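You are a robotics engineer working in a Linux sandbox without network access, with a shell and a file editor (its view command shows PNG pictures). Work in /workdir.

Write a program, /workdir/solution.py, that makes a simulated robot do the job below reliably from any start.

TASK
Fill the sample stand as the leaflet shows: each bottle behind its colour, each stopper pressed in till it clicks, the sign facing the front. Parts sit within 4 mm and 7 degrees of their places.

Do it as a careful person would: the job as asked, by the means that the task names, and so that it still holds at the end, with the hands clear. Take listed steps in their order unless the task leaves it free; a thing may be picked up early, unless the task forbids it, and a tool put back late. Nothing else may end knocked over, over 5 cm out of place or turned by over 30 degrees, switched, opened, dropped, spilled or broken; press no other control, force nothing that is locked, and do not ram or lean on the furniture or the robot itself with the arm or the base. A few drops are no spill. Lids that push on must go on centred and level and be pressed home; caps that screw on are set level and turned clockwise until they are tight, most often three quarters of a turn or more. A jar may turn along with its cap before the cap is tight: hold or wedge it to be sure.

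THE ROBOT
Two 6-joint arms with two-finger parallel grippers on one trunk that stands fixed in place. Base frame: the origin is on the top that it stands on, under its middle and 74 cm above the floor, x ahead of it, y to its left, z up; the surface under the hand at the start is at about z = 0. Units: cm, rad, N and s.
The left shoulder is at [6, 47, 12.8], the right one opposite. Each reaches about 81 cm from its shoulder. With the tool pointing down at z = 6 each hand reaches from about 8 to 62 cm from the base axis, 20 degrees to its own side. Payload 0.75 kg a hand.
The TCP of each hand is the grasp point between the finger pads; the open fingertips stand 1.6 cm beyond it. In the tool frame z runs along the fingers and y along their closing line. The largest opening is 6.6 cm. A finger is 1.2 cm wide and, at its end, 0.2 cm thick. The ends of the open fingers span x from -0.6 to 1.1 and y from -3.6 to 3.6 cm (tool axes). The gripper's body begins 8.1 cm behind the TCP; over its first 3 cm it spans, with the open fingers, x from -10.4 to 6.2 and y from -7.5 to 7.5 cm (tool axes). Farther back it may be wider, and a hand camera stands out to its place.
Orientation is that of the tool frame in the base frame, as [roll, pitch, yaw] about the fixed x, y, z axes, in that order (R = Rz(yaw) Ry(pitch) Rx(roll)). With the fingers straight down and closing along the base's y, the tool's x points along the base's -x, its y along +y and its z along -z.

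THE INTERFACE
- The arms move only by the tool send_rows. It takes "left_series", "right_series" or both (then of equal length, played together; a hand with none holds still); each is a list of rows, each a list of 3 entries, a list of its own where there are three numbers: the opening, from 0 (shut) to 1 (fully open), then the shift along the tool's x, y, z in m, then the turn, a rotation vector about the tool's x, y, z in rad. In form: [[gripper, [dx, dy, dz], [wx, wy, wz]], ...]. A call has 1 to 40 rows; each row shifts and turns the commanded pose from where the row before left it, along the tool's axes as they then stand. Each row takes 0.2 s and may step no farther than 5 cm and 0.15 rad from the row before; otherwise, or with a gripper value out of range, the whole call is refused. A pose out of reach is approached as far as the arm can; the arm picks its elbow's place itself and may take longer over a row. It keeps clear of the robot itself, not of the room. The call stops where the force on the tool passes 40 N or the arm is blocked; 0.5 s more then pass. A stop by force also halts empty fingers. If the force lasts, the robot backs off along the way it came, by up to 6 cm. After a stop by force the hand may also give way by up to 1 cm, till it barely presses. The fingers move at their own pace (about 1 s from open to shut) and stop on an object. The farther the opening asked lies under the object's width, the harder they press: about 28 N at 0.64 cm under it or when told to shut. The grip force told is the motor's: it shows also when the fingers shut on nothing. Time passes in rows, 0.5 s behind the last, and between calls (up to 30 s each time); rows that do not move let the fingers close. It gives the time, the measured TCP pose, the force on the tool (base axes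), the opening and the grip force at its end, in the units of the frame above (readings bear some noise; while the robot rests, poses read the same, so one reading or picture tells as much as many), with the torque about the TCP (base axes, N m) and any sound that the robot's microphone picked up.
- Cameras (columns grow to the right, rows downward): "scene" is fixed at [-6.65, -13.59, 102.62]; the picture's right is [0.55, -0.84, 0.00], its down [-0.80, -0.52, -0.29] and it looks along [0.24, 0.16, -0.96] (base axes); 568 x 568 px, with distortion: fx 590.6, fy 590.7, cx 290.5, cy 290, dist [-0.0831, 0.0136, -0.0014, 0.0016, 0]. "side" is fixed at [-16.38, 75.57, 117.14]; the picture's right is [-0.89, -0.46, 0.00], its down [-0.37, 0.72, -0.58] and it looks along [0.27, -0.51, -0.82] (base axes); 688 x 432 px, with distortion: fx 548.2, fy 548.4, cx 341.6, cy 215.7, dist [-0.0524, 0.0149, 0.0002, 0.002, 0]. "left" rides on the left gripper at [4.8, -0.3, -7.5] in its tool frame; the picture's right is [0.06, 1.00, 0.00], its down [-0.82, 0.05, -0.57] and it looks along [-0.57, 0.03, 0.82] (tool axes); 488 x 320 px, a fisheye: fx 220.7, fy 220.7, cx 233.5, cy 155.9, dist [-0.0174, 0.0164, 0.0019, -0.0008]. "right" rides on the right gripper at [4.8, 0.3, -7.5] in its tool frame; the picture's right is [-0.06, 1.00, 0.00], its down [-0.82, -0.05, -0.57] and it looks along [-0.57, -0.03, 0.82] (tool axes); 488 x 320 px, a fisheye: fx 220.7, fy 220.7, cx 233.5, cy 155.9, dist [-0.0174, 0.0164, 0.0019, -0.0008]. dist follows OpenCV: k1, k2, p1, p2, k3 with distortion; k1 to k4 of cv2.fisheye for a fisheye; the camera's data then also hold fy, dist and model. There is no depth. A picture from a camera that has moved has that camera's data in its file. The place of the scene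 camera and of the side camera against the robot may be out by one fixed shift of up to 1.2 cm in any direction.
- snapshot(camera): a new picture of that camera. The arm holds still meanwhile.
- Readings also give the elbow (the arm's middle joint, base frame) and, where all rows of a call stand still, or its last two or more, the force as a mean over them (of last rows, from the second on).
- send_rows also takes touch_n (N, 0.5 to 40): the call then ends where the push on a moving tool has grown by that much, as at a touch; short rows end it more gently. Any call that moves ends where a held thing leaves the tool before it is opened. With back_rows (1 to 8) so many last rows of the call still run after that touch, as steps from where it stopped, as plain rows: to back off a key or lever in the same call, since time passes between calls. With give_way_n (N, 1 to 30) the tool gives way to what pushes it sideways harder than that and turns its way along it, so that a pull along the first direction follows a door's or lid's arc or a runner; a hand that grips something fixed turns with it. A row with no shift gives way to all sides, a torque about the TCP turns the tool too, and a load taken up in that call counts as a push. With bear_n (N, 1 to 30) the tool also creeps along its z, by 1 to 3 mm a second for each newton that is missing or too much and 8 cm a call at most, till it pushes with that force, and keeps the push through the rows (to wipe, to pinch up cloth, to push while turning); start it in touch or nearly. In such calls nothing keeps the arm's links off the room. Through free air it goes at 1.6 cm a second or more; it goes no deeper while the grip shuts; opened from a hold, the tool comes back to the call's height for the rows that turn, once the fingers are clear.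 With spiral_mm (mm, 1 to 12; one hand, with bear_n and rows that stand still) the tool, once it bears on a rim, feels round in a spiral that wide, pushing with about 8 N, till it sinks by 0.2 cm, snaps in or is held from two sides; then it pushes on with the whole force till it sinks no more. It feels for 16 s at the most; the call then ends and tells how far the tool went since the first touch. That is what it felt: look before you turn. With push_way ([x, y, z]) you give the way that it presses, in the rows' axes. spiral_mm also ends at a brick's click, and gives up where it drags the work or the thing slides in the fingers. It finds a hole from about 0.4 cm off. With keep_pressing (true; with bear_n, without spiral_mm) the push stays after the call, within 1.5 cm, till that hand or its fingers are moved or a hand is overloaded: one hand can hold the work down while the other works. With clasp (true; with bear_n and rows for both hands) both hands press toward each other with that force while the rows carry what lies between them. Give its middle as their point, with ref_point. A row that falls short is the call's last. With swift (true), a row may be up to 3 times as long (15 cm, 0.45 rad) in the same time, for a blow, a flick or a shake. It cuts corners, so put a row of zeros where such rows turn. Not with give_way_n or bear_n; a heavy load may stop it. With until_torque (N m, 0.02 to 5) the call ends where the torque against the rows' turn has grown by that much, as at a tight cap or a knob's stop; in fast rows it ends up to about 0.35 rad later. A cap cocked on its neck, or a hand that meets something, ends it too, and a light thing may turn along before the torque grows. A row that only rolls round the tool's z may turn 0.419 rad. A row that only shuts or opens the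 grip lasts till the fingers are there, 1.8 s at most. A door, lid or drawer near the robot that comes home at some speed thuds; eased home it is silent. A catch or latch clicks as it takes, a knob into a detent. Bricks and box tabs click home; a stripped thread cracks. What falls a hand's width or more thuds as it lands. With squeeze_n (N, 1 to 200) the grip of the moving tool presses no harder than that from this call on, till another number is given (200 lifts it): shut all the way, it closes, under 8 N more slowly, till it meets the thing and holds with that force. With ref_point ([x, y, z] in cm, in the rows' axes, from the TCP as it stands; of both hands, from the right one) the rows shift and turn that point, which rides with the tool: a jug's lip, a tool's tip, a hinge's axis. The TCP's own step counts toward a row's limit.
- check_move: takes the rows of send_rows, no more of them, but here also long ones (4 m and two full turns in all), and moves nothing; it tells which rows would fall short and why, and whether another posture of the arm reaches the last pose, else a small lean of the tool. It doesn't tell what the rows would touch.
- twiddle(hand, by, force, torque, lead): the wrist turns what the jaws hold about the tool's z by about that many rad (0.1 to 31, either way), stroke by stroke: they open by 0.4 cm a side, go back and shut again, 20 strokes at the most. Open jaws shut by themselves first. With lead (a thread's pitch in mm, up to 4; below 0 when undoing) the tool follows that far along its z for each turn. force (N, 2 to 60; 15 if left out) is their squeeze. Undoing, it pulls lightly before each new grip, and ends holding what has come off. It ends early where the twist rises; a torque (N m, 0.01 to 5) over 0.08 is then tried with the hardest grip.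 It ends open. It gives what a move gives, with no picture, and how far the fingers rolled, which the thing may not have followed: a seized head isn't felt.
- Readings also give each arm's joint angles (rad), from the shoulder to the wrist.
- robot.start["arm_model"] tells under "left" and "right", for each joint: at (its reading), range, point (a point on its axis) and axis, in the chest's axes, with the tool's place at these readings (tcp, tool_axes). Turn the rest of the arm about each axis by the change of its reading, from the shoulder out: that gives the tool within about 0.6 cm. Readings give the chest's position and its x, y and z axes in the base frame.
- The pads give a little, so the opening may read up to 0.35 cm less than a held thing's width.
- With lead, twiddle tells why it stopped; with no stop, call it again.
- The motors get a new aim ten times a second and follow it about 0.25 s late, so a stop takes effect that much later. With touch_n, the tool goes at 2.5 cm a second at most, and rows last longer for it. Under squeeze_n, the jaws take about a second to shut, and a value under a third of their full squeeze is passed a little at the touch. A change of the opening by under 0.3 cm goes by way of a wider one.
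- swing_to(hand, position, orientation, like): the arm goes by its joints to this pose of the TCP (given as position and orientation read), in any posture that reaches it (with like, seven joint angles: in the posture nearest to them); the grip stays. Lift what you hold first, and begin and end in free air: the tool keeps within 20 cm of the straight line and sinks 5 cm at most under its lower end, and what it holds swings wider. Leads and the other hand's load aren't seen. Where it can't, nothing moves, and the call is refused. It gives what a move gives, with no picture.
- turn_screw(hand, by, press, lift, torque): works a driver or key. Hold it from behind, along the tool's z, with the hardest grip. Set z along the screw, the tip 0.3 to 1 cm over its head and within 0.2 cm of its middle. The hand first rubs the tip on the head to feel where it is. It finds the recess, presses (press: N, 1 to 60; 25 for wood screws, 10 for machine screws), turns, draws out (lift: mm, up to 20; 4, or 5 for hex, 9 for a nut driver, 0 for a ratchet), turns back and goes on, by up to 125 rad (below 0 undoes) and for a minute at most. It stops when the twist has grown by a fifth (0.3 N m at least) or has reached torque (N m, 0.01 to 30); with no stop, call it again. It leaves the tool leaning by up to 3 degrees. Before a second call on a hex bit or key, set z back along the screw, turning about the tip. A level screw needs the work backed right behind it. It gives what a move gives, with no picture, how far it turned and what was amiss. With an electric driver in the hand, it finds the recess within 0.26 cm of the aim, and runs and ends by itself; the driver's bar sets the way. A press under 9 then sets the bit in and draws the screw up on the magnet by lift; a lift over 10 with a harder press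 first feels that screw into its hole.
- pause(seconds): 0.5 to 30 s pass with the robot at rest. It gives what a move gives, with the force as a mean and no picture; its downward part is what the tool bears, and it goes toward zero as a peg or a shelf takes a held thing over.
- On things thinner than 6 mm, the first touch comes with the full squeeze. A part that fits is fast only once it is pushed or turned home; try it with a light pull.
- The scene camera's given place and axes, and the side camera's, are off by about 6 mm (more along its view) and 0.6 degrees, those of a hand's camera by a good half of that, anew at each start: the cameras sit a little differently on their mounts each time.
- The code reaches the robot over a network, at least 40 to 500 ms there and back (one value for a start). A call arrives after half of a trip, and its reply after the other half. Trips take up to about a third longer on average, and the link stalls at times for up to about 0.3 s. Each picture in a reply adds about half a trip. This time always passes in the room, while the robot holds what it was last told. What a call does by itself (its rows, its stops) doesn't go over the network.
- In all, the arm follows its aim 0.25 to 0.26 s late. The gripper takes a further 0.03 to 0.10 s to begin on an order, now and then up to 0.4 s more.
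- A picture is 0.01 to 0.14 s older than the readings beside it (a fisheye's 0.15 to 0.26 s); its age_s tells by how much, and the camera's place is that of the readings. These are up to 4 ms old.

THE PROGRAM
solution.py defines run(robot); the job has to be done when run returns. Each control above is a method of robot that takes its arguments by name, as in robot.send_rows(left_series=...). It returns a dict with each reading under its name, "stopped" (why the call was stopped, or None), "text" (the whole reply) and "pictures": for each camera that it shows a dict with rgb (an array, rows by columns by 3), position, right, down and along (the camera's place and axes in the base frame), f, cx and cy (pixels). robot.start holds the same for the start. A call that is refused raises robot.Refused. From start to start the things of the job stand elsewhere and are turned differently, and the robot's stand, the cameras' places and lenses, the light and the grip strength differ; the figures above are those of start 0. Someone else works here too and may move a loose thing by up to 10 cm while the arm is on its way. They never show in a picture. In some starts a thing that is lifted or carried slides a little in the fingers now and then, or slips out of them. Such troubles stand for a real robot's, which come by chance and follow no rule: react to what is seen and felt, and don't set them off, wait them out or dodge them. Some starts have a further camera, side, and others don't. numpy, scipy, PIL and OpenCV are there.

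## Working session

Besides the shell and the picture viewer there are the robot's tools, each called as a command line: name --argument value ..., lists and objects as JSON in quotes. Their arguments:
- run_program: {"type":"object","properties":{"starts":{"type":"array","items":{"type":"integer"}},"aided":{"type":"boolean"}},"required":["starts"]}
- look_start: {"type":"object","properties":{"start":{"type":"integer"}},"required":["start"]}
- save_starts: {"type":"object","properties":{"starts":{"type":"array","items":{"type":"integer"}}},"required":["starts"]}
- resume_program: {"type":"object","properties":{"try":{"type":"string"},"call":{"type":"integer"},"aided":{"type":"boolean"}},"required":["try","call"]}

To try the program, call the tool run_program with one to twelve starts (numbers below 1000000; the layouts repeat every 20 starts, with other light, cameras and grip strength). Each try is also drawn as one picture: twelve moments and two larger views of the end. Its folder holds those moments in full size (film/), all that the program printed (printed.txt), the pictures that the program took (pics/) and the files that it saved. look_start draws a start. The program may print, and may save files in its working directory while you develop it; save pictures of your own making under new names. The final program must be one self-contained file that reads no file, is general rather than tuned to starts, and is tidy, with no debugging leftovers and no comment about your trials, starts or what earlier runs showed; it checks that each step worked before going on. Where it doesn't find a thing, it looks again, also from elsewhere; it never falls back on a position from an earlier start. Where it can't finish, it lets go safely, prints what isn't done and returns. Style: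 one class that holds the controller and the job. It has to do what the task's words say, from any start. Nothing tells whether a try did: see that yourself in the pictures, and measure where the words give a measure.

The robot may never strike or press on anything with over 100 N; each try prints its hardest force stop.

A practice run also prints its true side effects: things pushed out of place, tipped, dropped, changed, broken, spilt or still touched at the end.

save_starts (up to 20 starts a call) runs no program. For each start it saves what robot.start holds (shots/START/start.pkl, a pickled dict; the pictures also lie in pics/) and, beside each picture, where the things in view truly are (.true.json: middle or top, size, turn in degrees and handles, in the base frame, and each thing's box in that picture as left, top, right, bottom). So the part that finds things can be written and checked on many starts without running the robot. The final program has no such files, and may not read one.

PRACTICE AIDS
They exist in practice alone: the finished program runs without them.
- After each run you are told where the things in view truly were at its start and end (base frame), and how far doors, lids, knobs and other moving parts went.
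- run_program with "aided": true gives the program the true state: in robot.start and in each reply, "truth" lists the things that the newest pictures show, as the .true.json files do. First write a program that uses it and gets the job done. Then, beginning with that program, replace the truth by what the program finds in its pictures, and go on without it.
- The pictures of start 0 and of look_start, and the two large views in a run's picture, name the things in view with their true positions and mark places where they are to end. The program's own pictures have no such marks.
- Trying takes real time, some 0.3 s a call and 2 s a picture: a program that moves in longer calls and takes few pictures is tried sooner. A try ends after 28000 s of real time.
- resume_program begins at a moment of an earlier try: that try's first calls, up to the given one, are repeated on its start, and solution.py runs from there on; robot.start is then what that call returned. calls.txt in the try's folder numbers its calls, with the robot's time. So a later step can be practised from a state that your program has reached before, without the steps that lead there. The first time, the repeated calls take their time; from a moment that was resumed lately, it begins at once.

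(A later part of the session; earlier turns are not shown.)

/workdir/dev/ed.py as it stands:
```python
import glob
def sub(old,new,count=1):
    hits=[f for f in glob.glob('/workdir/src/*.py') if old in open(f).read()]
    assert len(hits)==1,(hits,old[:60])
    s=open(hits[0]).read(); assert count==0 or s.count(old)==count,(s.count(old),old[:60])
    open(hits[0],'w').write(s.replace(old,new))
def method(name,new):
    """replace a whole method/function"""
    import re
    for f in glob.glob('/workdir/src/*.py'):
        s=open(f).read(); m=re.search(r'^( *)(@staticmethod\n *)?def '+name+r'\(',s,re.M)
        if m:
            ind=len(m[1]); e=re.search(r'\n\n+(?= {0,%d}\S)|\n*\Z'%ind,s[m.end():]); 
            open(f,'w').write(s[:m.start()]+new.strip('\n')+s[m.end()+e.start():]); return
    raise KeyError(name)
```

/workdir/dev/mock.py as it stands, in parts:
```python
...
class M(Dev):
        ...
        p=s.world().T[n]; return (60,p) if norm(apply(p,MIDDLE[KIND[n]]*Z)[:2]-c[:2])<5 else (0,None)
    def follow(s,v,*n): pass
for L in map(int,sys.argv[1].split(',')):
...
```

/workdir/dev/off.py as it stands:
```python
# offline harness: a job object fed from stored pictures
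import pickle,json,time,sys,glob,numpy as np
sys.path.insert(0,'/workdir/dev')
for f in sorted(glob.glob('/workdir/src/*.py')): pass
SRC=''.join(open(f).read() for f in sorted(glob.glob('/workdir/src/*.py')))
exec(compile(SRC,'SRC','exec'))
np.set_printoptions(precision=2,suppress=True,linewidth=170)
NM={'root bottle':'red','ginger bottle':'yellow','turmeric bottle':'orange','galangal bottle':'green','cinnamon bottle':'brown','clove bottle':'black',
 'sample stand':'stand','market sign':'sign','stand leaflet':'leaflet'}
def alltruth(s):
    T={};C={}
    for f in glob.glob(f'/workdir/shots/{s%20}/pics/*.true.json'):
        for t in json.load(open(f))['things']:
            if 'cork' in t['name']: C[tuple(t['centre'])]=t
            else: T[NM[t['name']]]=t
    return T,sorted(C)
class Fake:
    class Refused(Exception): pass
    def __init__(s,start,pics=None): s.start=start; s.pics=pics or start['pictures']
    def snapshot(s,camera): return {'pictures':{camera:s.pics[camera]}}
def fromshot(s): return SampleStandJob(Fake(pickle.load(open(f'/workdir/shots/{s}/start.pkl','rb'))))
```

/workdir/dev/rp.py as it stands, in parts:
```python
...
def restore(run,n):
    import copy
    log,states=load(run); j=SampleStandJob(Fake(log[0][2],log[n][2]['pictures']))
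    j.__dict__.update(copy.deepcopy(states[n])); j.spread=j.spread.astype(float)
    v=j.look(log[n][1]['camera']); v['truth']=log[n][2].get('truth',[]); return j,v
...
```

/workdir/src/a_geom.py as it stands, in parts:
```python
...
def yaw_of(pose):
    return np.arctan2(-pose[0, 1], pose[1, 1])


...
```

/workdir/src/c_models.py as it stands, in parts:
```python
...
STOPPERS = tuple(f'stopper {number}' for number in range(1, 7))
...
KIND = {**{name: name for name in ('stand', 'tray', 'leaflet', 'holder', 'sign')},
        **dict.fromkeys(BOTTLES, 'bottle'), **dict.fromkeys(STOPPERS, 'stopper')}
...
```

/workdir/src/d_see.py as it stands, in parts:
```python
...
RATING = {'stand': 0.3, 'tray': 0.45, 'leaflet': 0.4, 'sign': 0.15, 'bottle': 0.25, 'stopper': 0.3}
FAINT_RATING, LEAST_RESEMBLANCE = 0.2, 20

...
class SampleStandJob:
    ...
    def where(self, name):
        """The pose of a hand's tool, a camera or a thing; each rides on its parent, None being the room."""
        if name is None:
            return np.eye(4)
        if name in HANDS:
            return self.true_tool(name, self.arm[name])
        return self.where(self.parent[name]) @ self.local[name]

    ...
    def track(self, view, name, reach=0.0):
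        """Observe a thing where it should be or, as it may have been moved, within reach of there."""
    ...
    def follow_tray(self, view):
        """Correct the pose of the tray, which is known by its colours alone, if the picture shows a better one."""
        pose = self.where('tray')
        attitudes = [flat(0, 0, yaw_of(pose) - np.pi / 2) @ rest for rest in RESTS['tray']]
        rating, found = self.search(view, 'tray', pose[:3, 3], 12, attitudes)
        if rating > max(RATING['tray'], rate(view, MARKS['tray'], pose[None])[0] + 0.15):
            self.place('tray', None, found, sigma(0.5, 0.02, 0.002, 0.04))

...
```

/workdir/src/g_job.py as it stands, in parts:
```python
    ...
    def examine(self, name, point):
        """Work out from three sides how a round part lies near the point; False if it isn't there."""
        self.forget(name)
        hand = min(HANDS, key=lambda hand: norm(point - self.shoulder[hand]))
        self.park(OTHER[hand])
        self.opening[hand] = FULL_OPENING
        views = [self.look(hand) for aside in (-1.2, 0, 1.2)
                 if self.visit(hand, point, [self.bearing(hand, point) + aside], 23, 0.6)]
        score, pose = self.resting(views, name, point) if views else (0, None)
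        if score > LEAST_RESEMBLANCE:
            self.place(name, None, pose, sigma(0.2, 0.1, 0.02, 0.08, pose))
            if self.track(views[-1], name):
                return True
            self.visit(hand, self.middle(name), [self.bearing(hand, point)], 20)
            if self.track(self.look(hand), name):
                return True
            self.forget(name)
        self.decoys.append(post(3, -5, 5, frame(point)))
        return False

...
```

```bash
cd /workdir; sed -i 's/def follow(s,v,\*n): pass/def follow_tray(s,v): pass/' dev/mock.py; cat dev/rt.sh; cat dev/rtest.py | head -40; grep -h 'RESTING' runs/0[23]*/out.txt | grep -v stopper | awk '{for(i=1;i<=NF;i++) if($i=="score") printf "%d ", $(i+1)}' | tr ' ' '\n' | sort -n | tr '\n' ' '
```

```text
cd /workdir; (python dev/rtest.py $1 0/2 > /tmp/r0.txt 2>&1 & python dev/rtest.py $1 1/2 > /tmp/r1.txt 2>&1; wait); sort -n /tmp/r0.txt /tmp/r1.txt
import os; os.environ['OMP_NUM_THREADS']=os.environ['OPENBLAS_NUM_THREADS']='1'
exec(open('/workdir/dev/off.py').read())
import copy
E=pickle.load(open('/tmp/rset.pkl','rb'))
def setup(e):
    views=[]
    for st,p in zip(e['states'],e['pics']):
        j=SampleStandJob(Fake(e['start'],p)); j.__dict__.update(copy.deepcopy(st)); j.spread=j.spread.astype(float); j.forget(e['name']); views.append(j.look(e['cam']))
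    return j,views
if __name__=='__main__' and len(sys.argv)>1:
  kind=sys.argv[1]; part,parts=map(int,sys.argv[2].split('/')) if len(sys.argv)>2 else (0,1)
  for i,e in enumerate(E):
    if KIND[e['name']]!=kind or i%parts!=part: continue
    j,views=setup(e); t0=time.time(); name=e['name']; t=e['t']
    s,p=j.resting(views,name,e['c']); o=f"{i:3d} {e['run'][-3:]}/{e['n']:<4d}"+(f" true {t['tilt']:3.0f} z{t['centre'][2]:.1f}" if t else ' none         ')
    if p is None: print(o,'-> nothing',s); continue
    mid=apply(p,MIDDLE[kind]*Z); j.place(name,None,p,sigma(0.2,0.1,0.02,0.08,p)); ok=j.track(views[-1],name)
    o+=f" got {np.degrees(tilt_of(p)):3.0f} z{mid[2]:.1f} s{s:4.0f} {ok}"
    if t: o+=f" err {norm(mid-t['centre']):.2f} {norm(j.middle(name)-t['centre']):.2f}"+(' BAD' if abs(np.degrees(tilt_of(p))-t['tilt'])>20 or norm(mid-t['centre'])>0.8 or s<LEAST_RESEMBLANCE else '')
    elif s>LEAST_RESEMBLANCE and ok: o+=' BAD'
    print(o,f'{time.time()-t0:.0f}s',flush=True)
0 0 0 0 0 0 0 0 0 0 0 0 0 0 9 15 33 33 33 33 33 34 34 34 34 34 34 34 34 34 34 34 35 35 35 35 35 35 36 36 36 37 38 40 40 41 42 45 45 45 45 46 46 46 46 46 46 46 46 46 46 50 51 51 52 52 52 52 52 60 60 62 62 63 63 64 64 67 68 68 68 69 69 70 71 73 74 75 75 78 78 84 85 85 86 86 86 86 86 86 86 86 87 87 87 87 87 87 87 87 88 89 
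```

```bash
cd /workdir; timeout 560 bash dev/rt.sh stopper 2>&1 | cut -c1-140 | tail -70
```

```text
  8 312/792  true  91 z1.4 got  90 z1.4 s 114 True err 0.05 0.11 2s
  9 312/861  none          got  90 z1.4 s  34 False 2s
 10 312/867  none          got  90 z1.4 s  35 False 2s
 11 312/876  none          got  90 z1.4 s  35 False 2s
 12 312/885  none          got  90 z1.4 s  34 False 2s
 13 312/894  none          got  90 z1.4 s  32 False 2s
 14 312/903  none          got  90 z1.4 s  30 False 2s
 25 313/529  true  91 z1.4 got  90 z1.3 s 128 True err 0.13 0.13 2s
 26 313/734  true   0 z1.3 got   0 z1.3 s 129 True err 0.12 0.09 2s
 27 313/779  true   0 z1.3 got   0 z1.3 s 101 True err 0.15 0.10 2s
 28 313/832  true  91 z1.3 got  90 z1.4 s 111 True err 0.13 0.15 2s
 29 314/206  true 180 z1.3 got 180 z1.3 s 105 True err 0.22 0.22 2s
 30 314/233  true  91 z1.4 got  90 z1.4 s  81 True err 0.21 0.16 2s
 31 314/311  true  91 z1.4 got  90 z1.4 s  82 True err 0.20 0.19 2s
 32 314/422  true 180 z1.3 got 180 z1.3 s 107 True err 0.16 0.17 2s
 33 314/448  true  91 z1.3 got  90 z1.4 s 104 True err 0.11 0.08 2s
 35 315/345  true   0 z1.3 got   0 z1.3 s  89 True err 0.11 0.12 2s
 36 315/389  true   0 z1.3 got   0 z1.3 s 105 True err 0.18 0.17 2s
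 42 316/343  true  91 z1.4 got  90 z1.4 s 119 True err 0.07 0.11 2s
 43 316/349  true  91 z1.4 got  90 z1.4 s 118 True err 0.15 0.13 2s
 44 316/361  none          got  59 z1.4 s  37 True BAD 2s
 45 316/432  true  91 z1.3 got  90 z1.4 s 102 True err 0.27 0.27 2s
 46 316/794  true  58 z1.3 got  59 z1.4 s  90 True err 0.17 0.13 2s
 47 316/800  true  58 z1.3 got  59 z1.4 s  89 True err 0.17 0.12 2s
 48 316/812  none          got  59 z1.4 s -15 False 2s
 49 316/820  true  58 z1.3 got  59 z1.4 s  86 True err 0.17 0.14 2s
 50 316/838  none          got  90 z1.4 s -22 False 2s
 51 316/864  none          got  59 z1.4 s  -9 False 2s
 52 316/890  none          got  59 z1.4 s  -8 False 2s
 53 316/916  none          got  90 z4.9 s  -3 False 2s
 54 316/1117 true  58 z1.3 got  59 z1.4 s  98 True err 0.15 0.14 2s
 55 316/1349 true  60 z1.3 got  59 z1.4 s  78 True err 0.25 0.28 3s
 56 316/1369 true  60 z1.3 got  59 z1.4 s  65 True err 0.24 0.22 2s
 57 316/1375 true  60 z1.3 got  59 z1.4 s  60 True err 0.19 0.20 2s
 58 316/1384 true  60 z1.3 got  59 z1.4 s  60 True err 0.48 0.56 2s
 60 317/292  none          got   0 z1.3 s   0 False 2s
 61 317/299  none          got   0 z1.3 s  -0 False 2s
 62 317/306  true  46 z2.6 got   0 z2.2 s  79 True err 0.61 0.62 BAD 2s
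 85 322/222  none          got   0 z1.3 s  -0 True 2s
 86 322/229  none          got 180 z1.3 s  77 False 2s
 87 322/239  none          got 180 z1.3 s  72 False 2s
 88 322/248  true   0 z2.0 got   0 z2.2 s  83 True err 0.32 0.33 2s
 98 323/393  none          got   0 z1.3 s  -0 False 2s
 99 323/399  none          got   0 z1.3 s   0 False 2s
100 323/411  true   0 z3.1 got   0 z3.0 s  95 True err 0.32 0.29 2s
105 324/267  true   0 z5.3 got   0 z4.9 s  21 False err 0.53 0.53 3s
106 324/276  none          got 180 z4.8 s  14 False 2s
107 324/283  none          got   0 z2.2 s  -0 False 2s
108 324/289  none          got   0 z2.2 s  -0 False 2s
109 324/295  true   0 z5.3 got   0 z4.9 s  20 False err 0.57 0.57 BAD 3s
110 324/551  true   0 z5.3 got   0 z4.9 s  21 False err 0.57 0.57 2s
120 327/318  true  91 z1.4 got  90 z1.4 s 113 True err 0.06 0.06 2s
121 327/324  true  91 z1.4 got  90 z1.4 s 117 True err 0.10 0.11 2s
122 327/336  true  91 z1.4 got  90 z1.4 s 102 True err 0.16 0.14 2s
123 327/360  true  91 z1.3 got  90 z1.4 s  97 True err 0.39 0.32 2s
```

```bash
cd /workdir; cat > /tmp/e1.py <<'E'
exec(open('/workdir/dev/ed.py').read())
sub("FAINT_RATING, LEAST_RESEMBLANCE = 0.2, 20","FAINT_RATING, LEAST_RESEMBLANCE = 0.2, {'bottle': 20, 'stopper': 45}")
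sub("if score > LEAST_RESEMBLANCE:","if score > LEAST_RESEMBLANCE[KIND[name]]:")
E
python /tmp/e1.py; sed -i 's/LEAST_RESEMBLANCE/LEAST_RESEMBLANCE[kind]/g' dev/rtest.py; awk 'length>120' src/*.py
cat > dev/y7.py <<'E'
exec(open('/workdir/dev/rp.py').read().split("if __name__")[0])
for n in (236,238,240):
    j,v=restore('032_start437',n); j.follow_tray(v); p=j.where('tray'); print(p[:2,3],np.degrees(yaw_of(p)),[j.track(v,s,2) for s in STOPPERS if j.parent.get(s)=='tray'])
E
python dev/y7.py; (python dev/mock.py 17,3 > /tmp/m0.txt 2>&1 & python dev/mock.py 8,12 drop=0.1 seed=3 > /tmp/m1.txt 2>&1; wait); tail -n 4 /tmp/m0.txt /tmp/m1.txt | cut -c1-200; cat dev/build.sh
```

```text
[ 33.25 -26.87] -90.68754935415699 [True, True, True, True, True, True]
[ 33.   -27.37] 88.22957795130822 [True, True, True, True, False, True]
[ 33.   -27.12] 88.97442308497828 [True, True, True, True, True, True]
==> /tmp/m0.txt <==
17 the stand is filled
   troubles 0 t 652 cpu 47 {} []
3 the stand is filled
   troubles 0 t 508 cpu 30 {} []

==> /tmp/m1.txt <==
8 not done: red, stopper 1
   troubles 16 t 891 cpu 77 {} [('red', [52.0, 46.0], 1.6), ('orange', [33.0, 39.0], 1.6), ('orange', [30.0, 33.0], 1.6)]
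12 the stand is filled
   troubles 3 t 816 cpu 68 {} [('red', [55.0, 33.0], 1.6), ('red', [37.0, 21.0], 1.6), ('yellow', [8.0, 30.0], 1.6)]
#!/bin/bash
# dev/build.sh [dev [extra files]]
cd /workdir
if [ "$1" = dev ]; then shift; cat src/*.py dev/wrap.py "$@" > solution.py; else cat src/*.py > solution.py; fi
python -m py_compile solution.py && wc -l solution.py
```

```bash
cd /workdir; sed -n 1,140p dev/mock.py | cut -c1-230; cat /tmp/m1.txt | cut -c1-200
```

```text
# kinematic mock: mock.py layouts [key=value..]; perfect arm, vision replaced by truth
import os; os.environ['OMP_NUM_THREADS']=os.environ['OPENBLAS_NUM_THREADS']='1'
exec(open('/workdir/dev/off.py').read())
exec(open('/workdir/dev/wrap.py').read())
OPT=dict(a.split('=') for a in sys.argv[2:])
class Mock:
    class Refused(Exception): pass
    def __init__(s,L,seed=0):
        s.start=pickle.load(open(f'/workdir/shots/{L}/start.pkl','rb')); s.r={k:v for k,v in s.start.items() if k not in('pictures','truth')}
        T,C=alltruth(L); s.T={}; s.rng=np.random.default_rng(seed+L); s.events=[]
        for n,t in T.items(): s.T[n]=flat(*t['centre'][:2],np.radians(t['yaw']),0.45 if n=='sign' else 0)
        s.T.setdefault('leaflet',flat(70,0,-np.pi/2))
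        s.T['tray']=flat(s.T['sign'][0,3]-14,s.T['sign'][1,3],np.pi/2)
        for n,p in zip(STOPPERS,TRAY_SEATS): s.T[n]=s.T['tray']@frame(p)
        s.pose={h:frame(s.r[h+'_position'],Rotation.from_euler('xyz',s.r[h+'_orientation']).as_matrix()) for h in HANDS}
        s.sh={h:np.add(s.r['chest position'],s.r['arm_model'][h]['point'][1]) for h in HANDS}; s.held={}; s.worst={}; s.t=0
    def snapshot(s,camera): return {'pictures':{camera:s.start['pictures'][camera]}}
    def pause(s,seconds): s.t+=seconds; return dict(s.r,t=s.t,text='',stopped=None)
    def floor(s,n):
        p=s.T[n]
        if tilt_of(p)>0.5: return 0,False
        for b in (BOTTLES if n in STOPPERS else ['stand']):
            q=s.T[b]@SEATS[n][1]
            if norm(q[:2,3]-p[:2,3])<0.4: return q[2,3],n in STOPPERS
        return 0,False
    def send_rows(s,left_series=None,right_series=None,**o):
        h='left' if left_series else 'right'; rows=left_series or right_series; assert 1<=len(rows)<=40; text=''; stop=None; heard=''
        for g,d,w in rows:
            assert norm(d)<=0.0501 and norm(w)<=0.1501 and 0<=g<=1; s.t+=0.2
            new=s.pose[h]@twist(np.r_[np.array(d)*100,w]); q=backward(h,frame(-s.sh[h])@new)
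            if norm(forward(h,q)[0][:3,3]+s.sh[h]-new[:3,3])>0.5 or min((q-JOINT_MIN).min(),(JOINT_MAX-q).min())<-0.15: text='short by'; break
            s.pose[h]=new; s.r[h+'_joint angles']=np.insert(q,2,0).tolist()
            if h in s.held and g*6.6>s.r[h+'_width']: s.letgo(h)
            if h in s.held:
                n,loc=s.held[h]; s.T[n]=new@loc; z,click=s.floor(n)
                if 'touch_n' in o and s.T[n][2,3]<z+0.05 and tilt_of(s.T[n])<0.5:
                    s.pose[h]=raised(new,z-s.T[n][2,3]); s.T[n]=s.pose[h]@loc; stop='touch'; text='as much as was asked'; heard='snap' if click else ''; break
                if s.T[n][2,3]>5 and norm(d)>0.02 and s.rng.random()<float(OPT.get('drop',0)) and n!='sign' and len(s.events)<3: s.drop(h)
            else:
                s.r[h+'_width']=g*6.6
                if g==0:
                    for n in PARTS:
                        p=apply(inv(s.T[n]),apply(new,PAD)); k=KIND[n]
                        if (abs(p[1])<0.5 and abs(p[0])<10 and 1<p[2]<14.5) if n=='sign' else (norm(p[:2])<1 and 0<p[2]<(8 if k=='bottle' else 2.7) and (k!='bottle' or p[2]<7)):
                            s.held[h]=(n,inv(new)@s.T[n]); s.r[h+'_width']=np.mean(WIDTH[k]); break
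            skip=[s.held[k][0] for k in s.held]
            for n in s.T:
                if n in skip: continue
                gap=distance(apply(new,hand_points(s.r[h+'_width'])[0]),moved(s.T[n],SOLIDS[KIND[n]])).min()
                if gap<-0.05 and g>0: s.worst[n]=min(s.worst.get(n,0),round(gap,2))
        s.t+=0.7; s.r[h+'_position']=s.pose[h][:3,3].tolist(); s.r[h+'_orientation']=Rotation.from_matrix(s.pose[h][:3,:3]).as_euler('xyz').tolist()
        return dict(s.r,t=round(s.t),text=text,stopped=stop,heard=heard)
    def letgo(s,h):
        n=s.held.pop(h)[0]; p=s.T[n]
        if KIND[n] in ROUND and 0.5<tilt_of(p)<2.6:
            s.T[n]=flat(*apply(p,MIDDLE[KIND[n]]*Z)[:2]+s.rng.normal(0,0.5,2),heading(p[:3,2]))@grounded(turn((1.03 if n in STOPPERS else np.pi/2)*Y),SOLIDS[KIND[n]])
    def check_move(s,**k): return dict(text='')
    def drop(s,h):
        n=s.held.pop(h)[0]; s.r[h+'_width']=0.0
        while True:
            xy=s.T[n][:2,3]+s.rng.normal(0,8,2)
            if distance(np.r_[xy,1][None],[x for m in s.T if m!=n for x in moved(s.T[m],SOLIDS[KIND[m]])]+TRUNK+[x for k in HANDS for x in moved(flat(*s.sh[k][:2]),ARM_BASE)]).min()>float(OPT.get('gap',4.5)): break
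        A=FALLEN[KIND[n]]; k=1 if n in STOPPERS and s.rng.random()<0.35 else s.rng.integers(2,len(A)); s.T[n]=flat(*xy)@A[k]; s.events.append((n,xy.round().tolist(),round(float(tilt_of(s.T[n])),1)))
class M(Dev):
    def keep(s): pass
    def world(s): return s.robot._r
    def visible(s,v,n):
        p=s.world().T[n]; c=cells(v,p[None],[CORE[KIND[n]]]); return v['free'][c][0,0]>0 and not blocked(v['pose'][:3,3],apply(p,[CORE[KIND[n]]]),s.screens(v,n))[0]
    def search(s,v,n,c,reach,att,*b):
        p=s.world().T[n]
        if b and b[0] and distance(apply(p,[CORE[KIND[n]]]),b[0])[0]<0.2: return 0,None
        return (0.8,p) if min(abs(tilt_of(p)-tilt_of(a)) for a in att)<0.6 and np.all(abs(p[:2,3]-np.array(c)[:2])<=reach) and (s.visible(v,n) or KIND[n] in('stand','leaflet','tray')) else (0,None)
    def observe(s,v,n,g,ls):
        p=s.world().T[n]
        if min(norm(x[:3,3]-p[:3,3]) for x in g)>1.2: return False
        if KIND[n] in ROUND: p=p@flat(0,0,yaw_of(inv(p)@s.where(n)))
        s.local[n]=inv(s.where(s.parent[n]))@p; return True
    def observe_fingers(s,v): return True
    def check_face(s,v): pass
    def identify(s,v,n): return True
    def resting(s,views,n,c):
        p=s.world().T[n]; return (60,p) if norm(apply(p,MIDDLE[KIND[n]]*Z)[:2]-c[:2])<5 else (0,None)
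    def follow_tray(s,v): pass
for L in map(int,sys.argv[1].split(',')):
    os.makedirs(f'/tmp/mock/{L}',exist_ok=True); os.chdir(f'/tmp/mock/{L}'); w=Mock(L,int(OPT.get('seed',0))); r=Recorder(w); j=M(r); t0=time.time()
    print(L,end=' ')
    try: j.run()
    except Exception: print(traceback.format_exc()[-700:])
    r.out.close(); print('   troubles',j.troubles,'t',int(w.t),'cpu',int(time.time()-t0),w.worst,w.events,flush=True)
8 not done: red, stopper 1
   troubles 16 t 891 cpu 77 {} [('red', [52.0, 46.0], 1.6), ('orange', [33.0, 39.0], 1.6), ('orange', [30.0, 33.0], 1.6)]
12 the stand is filled
   troubles 3 t 816 cpu 68 {} [('red', [55.0, 33.0], 1.6), ('red', [37.0, 21.0], 1.6), ('yellow', [8.0, 30.0], 1.6)]
```

```bash
cd /workdir; grep -E 'TROUBLE|FETCH|SEEK|DISLODGE|RESTING|SET_DOWN|GRASP' /tmp/mock/8/out.txt | head -40 | cut -c1-170; python - <<'E'
exec(open('/workdir/dev/off.py').read())
T,C=alltruth(8)
for n,t in T.items(): print(n,t['centre'],t['yaw'])
E
```

```text
[22] FETCH red t=52
[24] GRASP left red [37.66 54.37 5.8 0.26 0.0] t=56
[31] TROUBLE red has slipped out of the fingers
[34] FETCH red t=79
[34] SEEK red t=79
[45] FETCH red t=98
[45] DISLODGE red t=98
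[51] TROUBLE red is out of reach
[60] FETCH red t=122
[60] DISLODGE red t=122
[66] TROUBLE red is out of reach
[74] FETCH red t=144
[74] DISLODGE red t=144
[80] TROUBLE red is out of reach
[88] FETCH red t=163
[88] DISLODGE red t=163
[94] TROUBLE red is out of reach
[103] FETCH red t=188
[103] DISLODGE red t=188
[109] TROUBLE red is out of reach
[117] FETCH red t=216
[117] DISLODGE red t=216
[123] TROUBLE red is out of reach
[123] FETCH yellow t=228
[131] GRASP left yellow [25.76 53.97 5.8 0.26 0.0] t=234
[148] FETCH orange t=267
[150] GRASP left orange [28.33 37.57 5.8 -0.52 0.0] t=273
[157] TROUBLE orange has slipped out of the fingers
[160] FETCH orange t=295
[160] SEEK orange t=295
[168] FETCH orange t=316
[170] GRASP left orange [32.84 39.11 2.41 -2.36 0.55] t=322
[178] TROUBLE orange has slipped out of the fingers
[181] FETCH orange t=354
[181] SEEK orange t=354
[190] FETCH orange t=379
[192] GRASP left orange [29.96 33.05 2.69 1.83 0.55] t=382
[210] FETCH green t=421
[228] GRASP left green [8.87 33.14 5.8 -1.31 0.0] t=427
[245] FETCH brown t=457
stand [25.8, 5.8, 2.0] -97.0
red [37.4, 54.3, 4.1] 17.0
yellow [25.5, 53.9, 4.1] -6.0
orange [28.1, 37.7, 4.1] -6.0
green [8.8, 33.4, 4.1] 40.0
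brown [18.3, 35.8, 4.1] -11.0
black [22.7, 43.5, 4.1] -84.0
sign [37.0, -22.0, 7.7] -90.0
leaflet [51.5, 23.4, 13.3] -83.0
```

```bash
cd /workdir; dev/build.sh; rm -rf /tmp/src_033; cp -r src /tmp/src_033; cp solution.py /tmp/cand_033.py
```

```text
1905 solution.py
```

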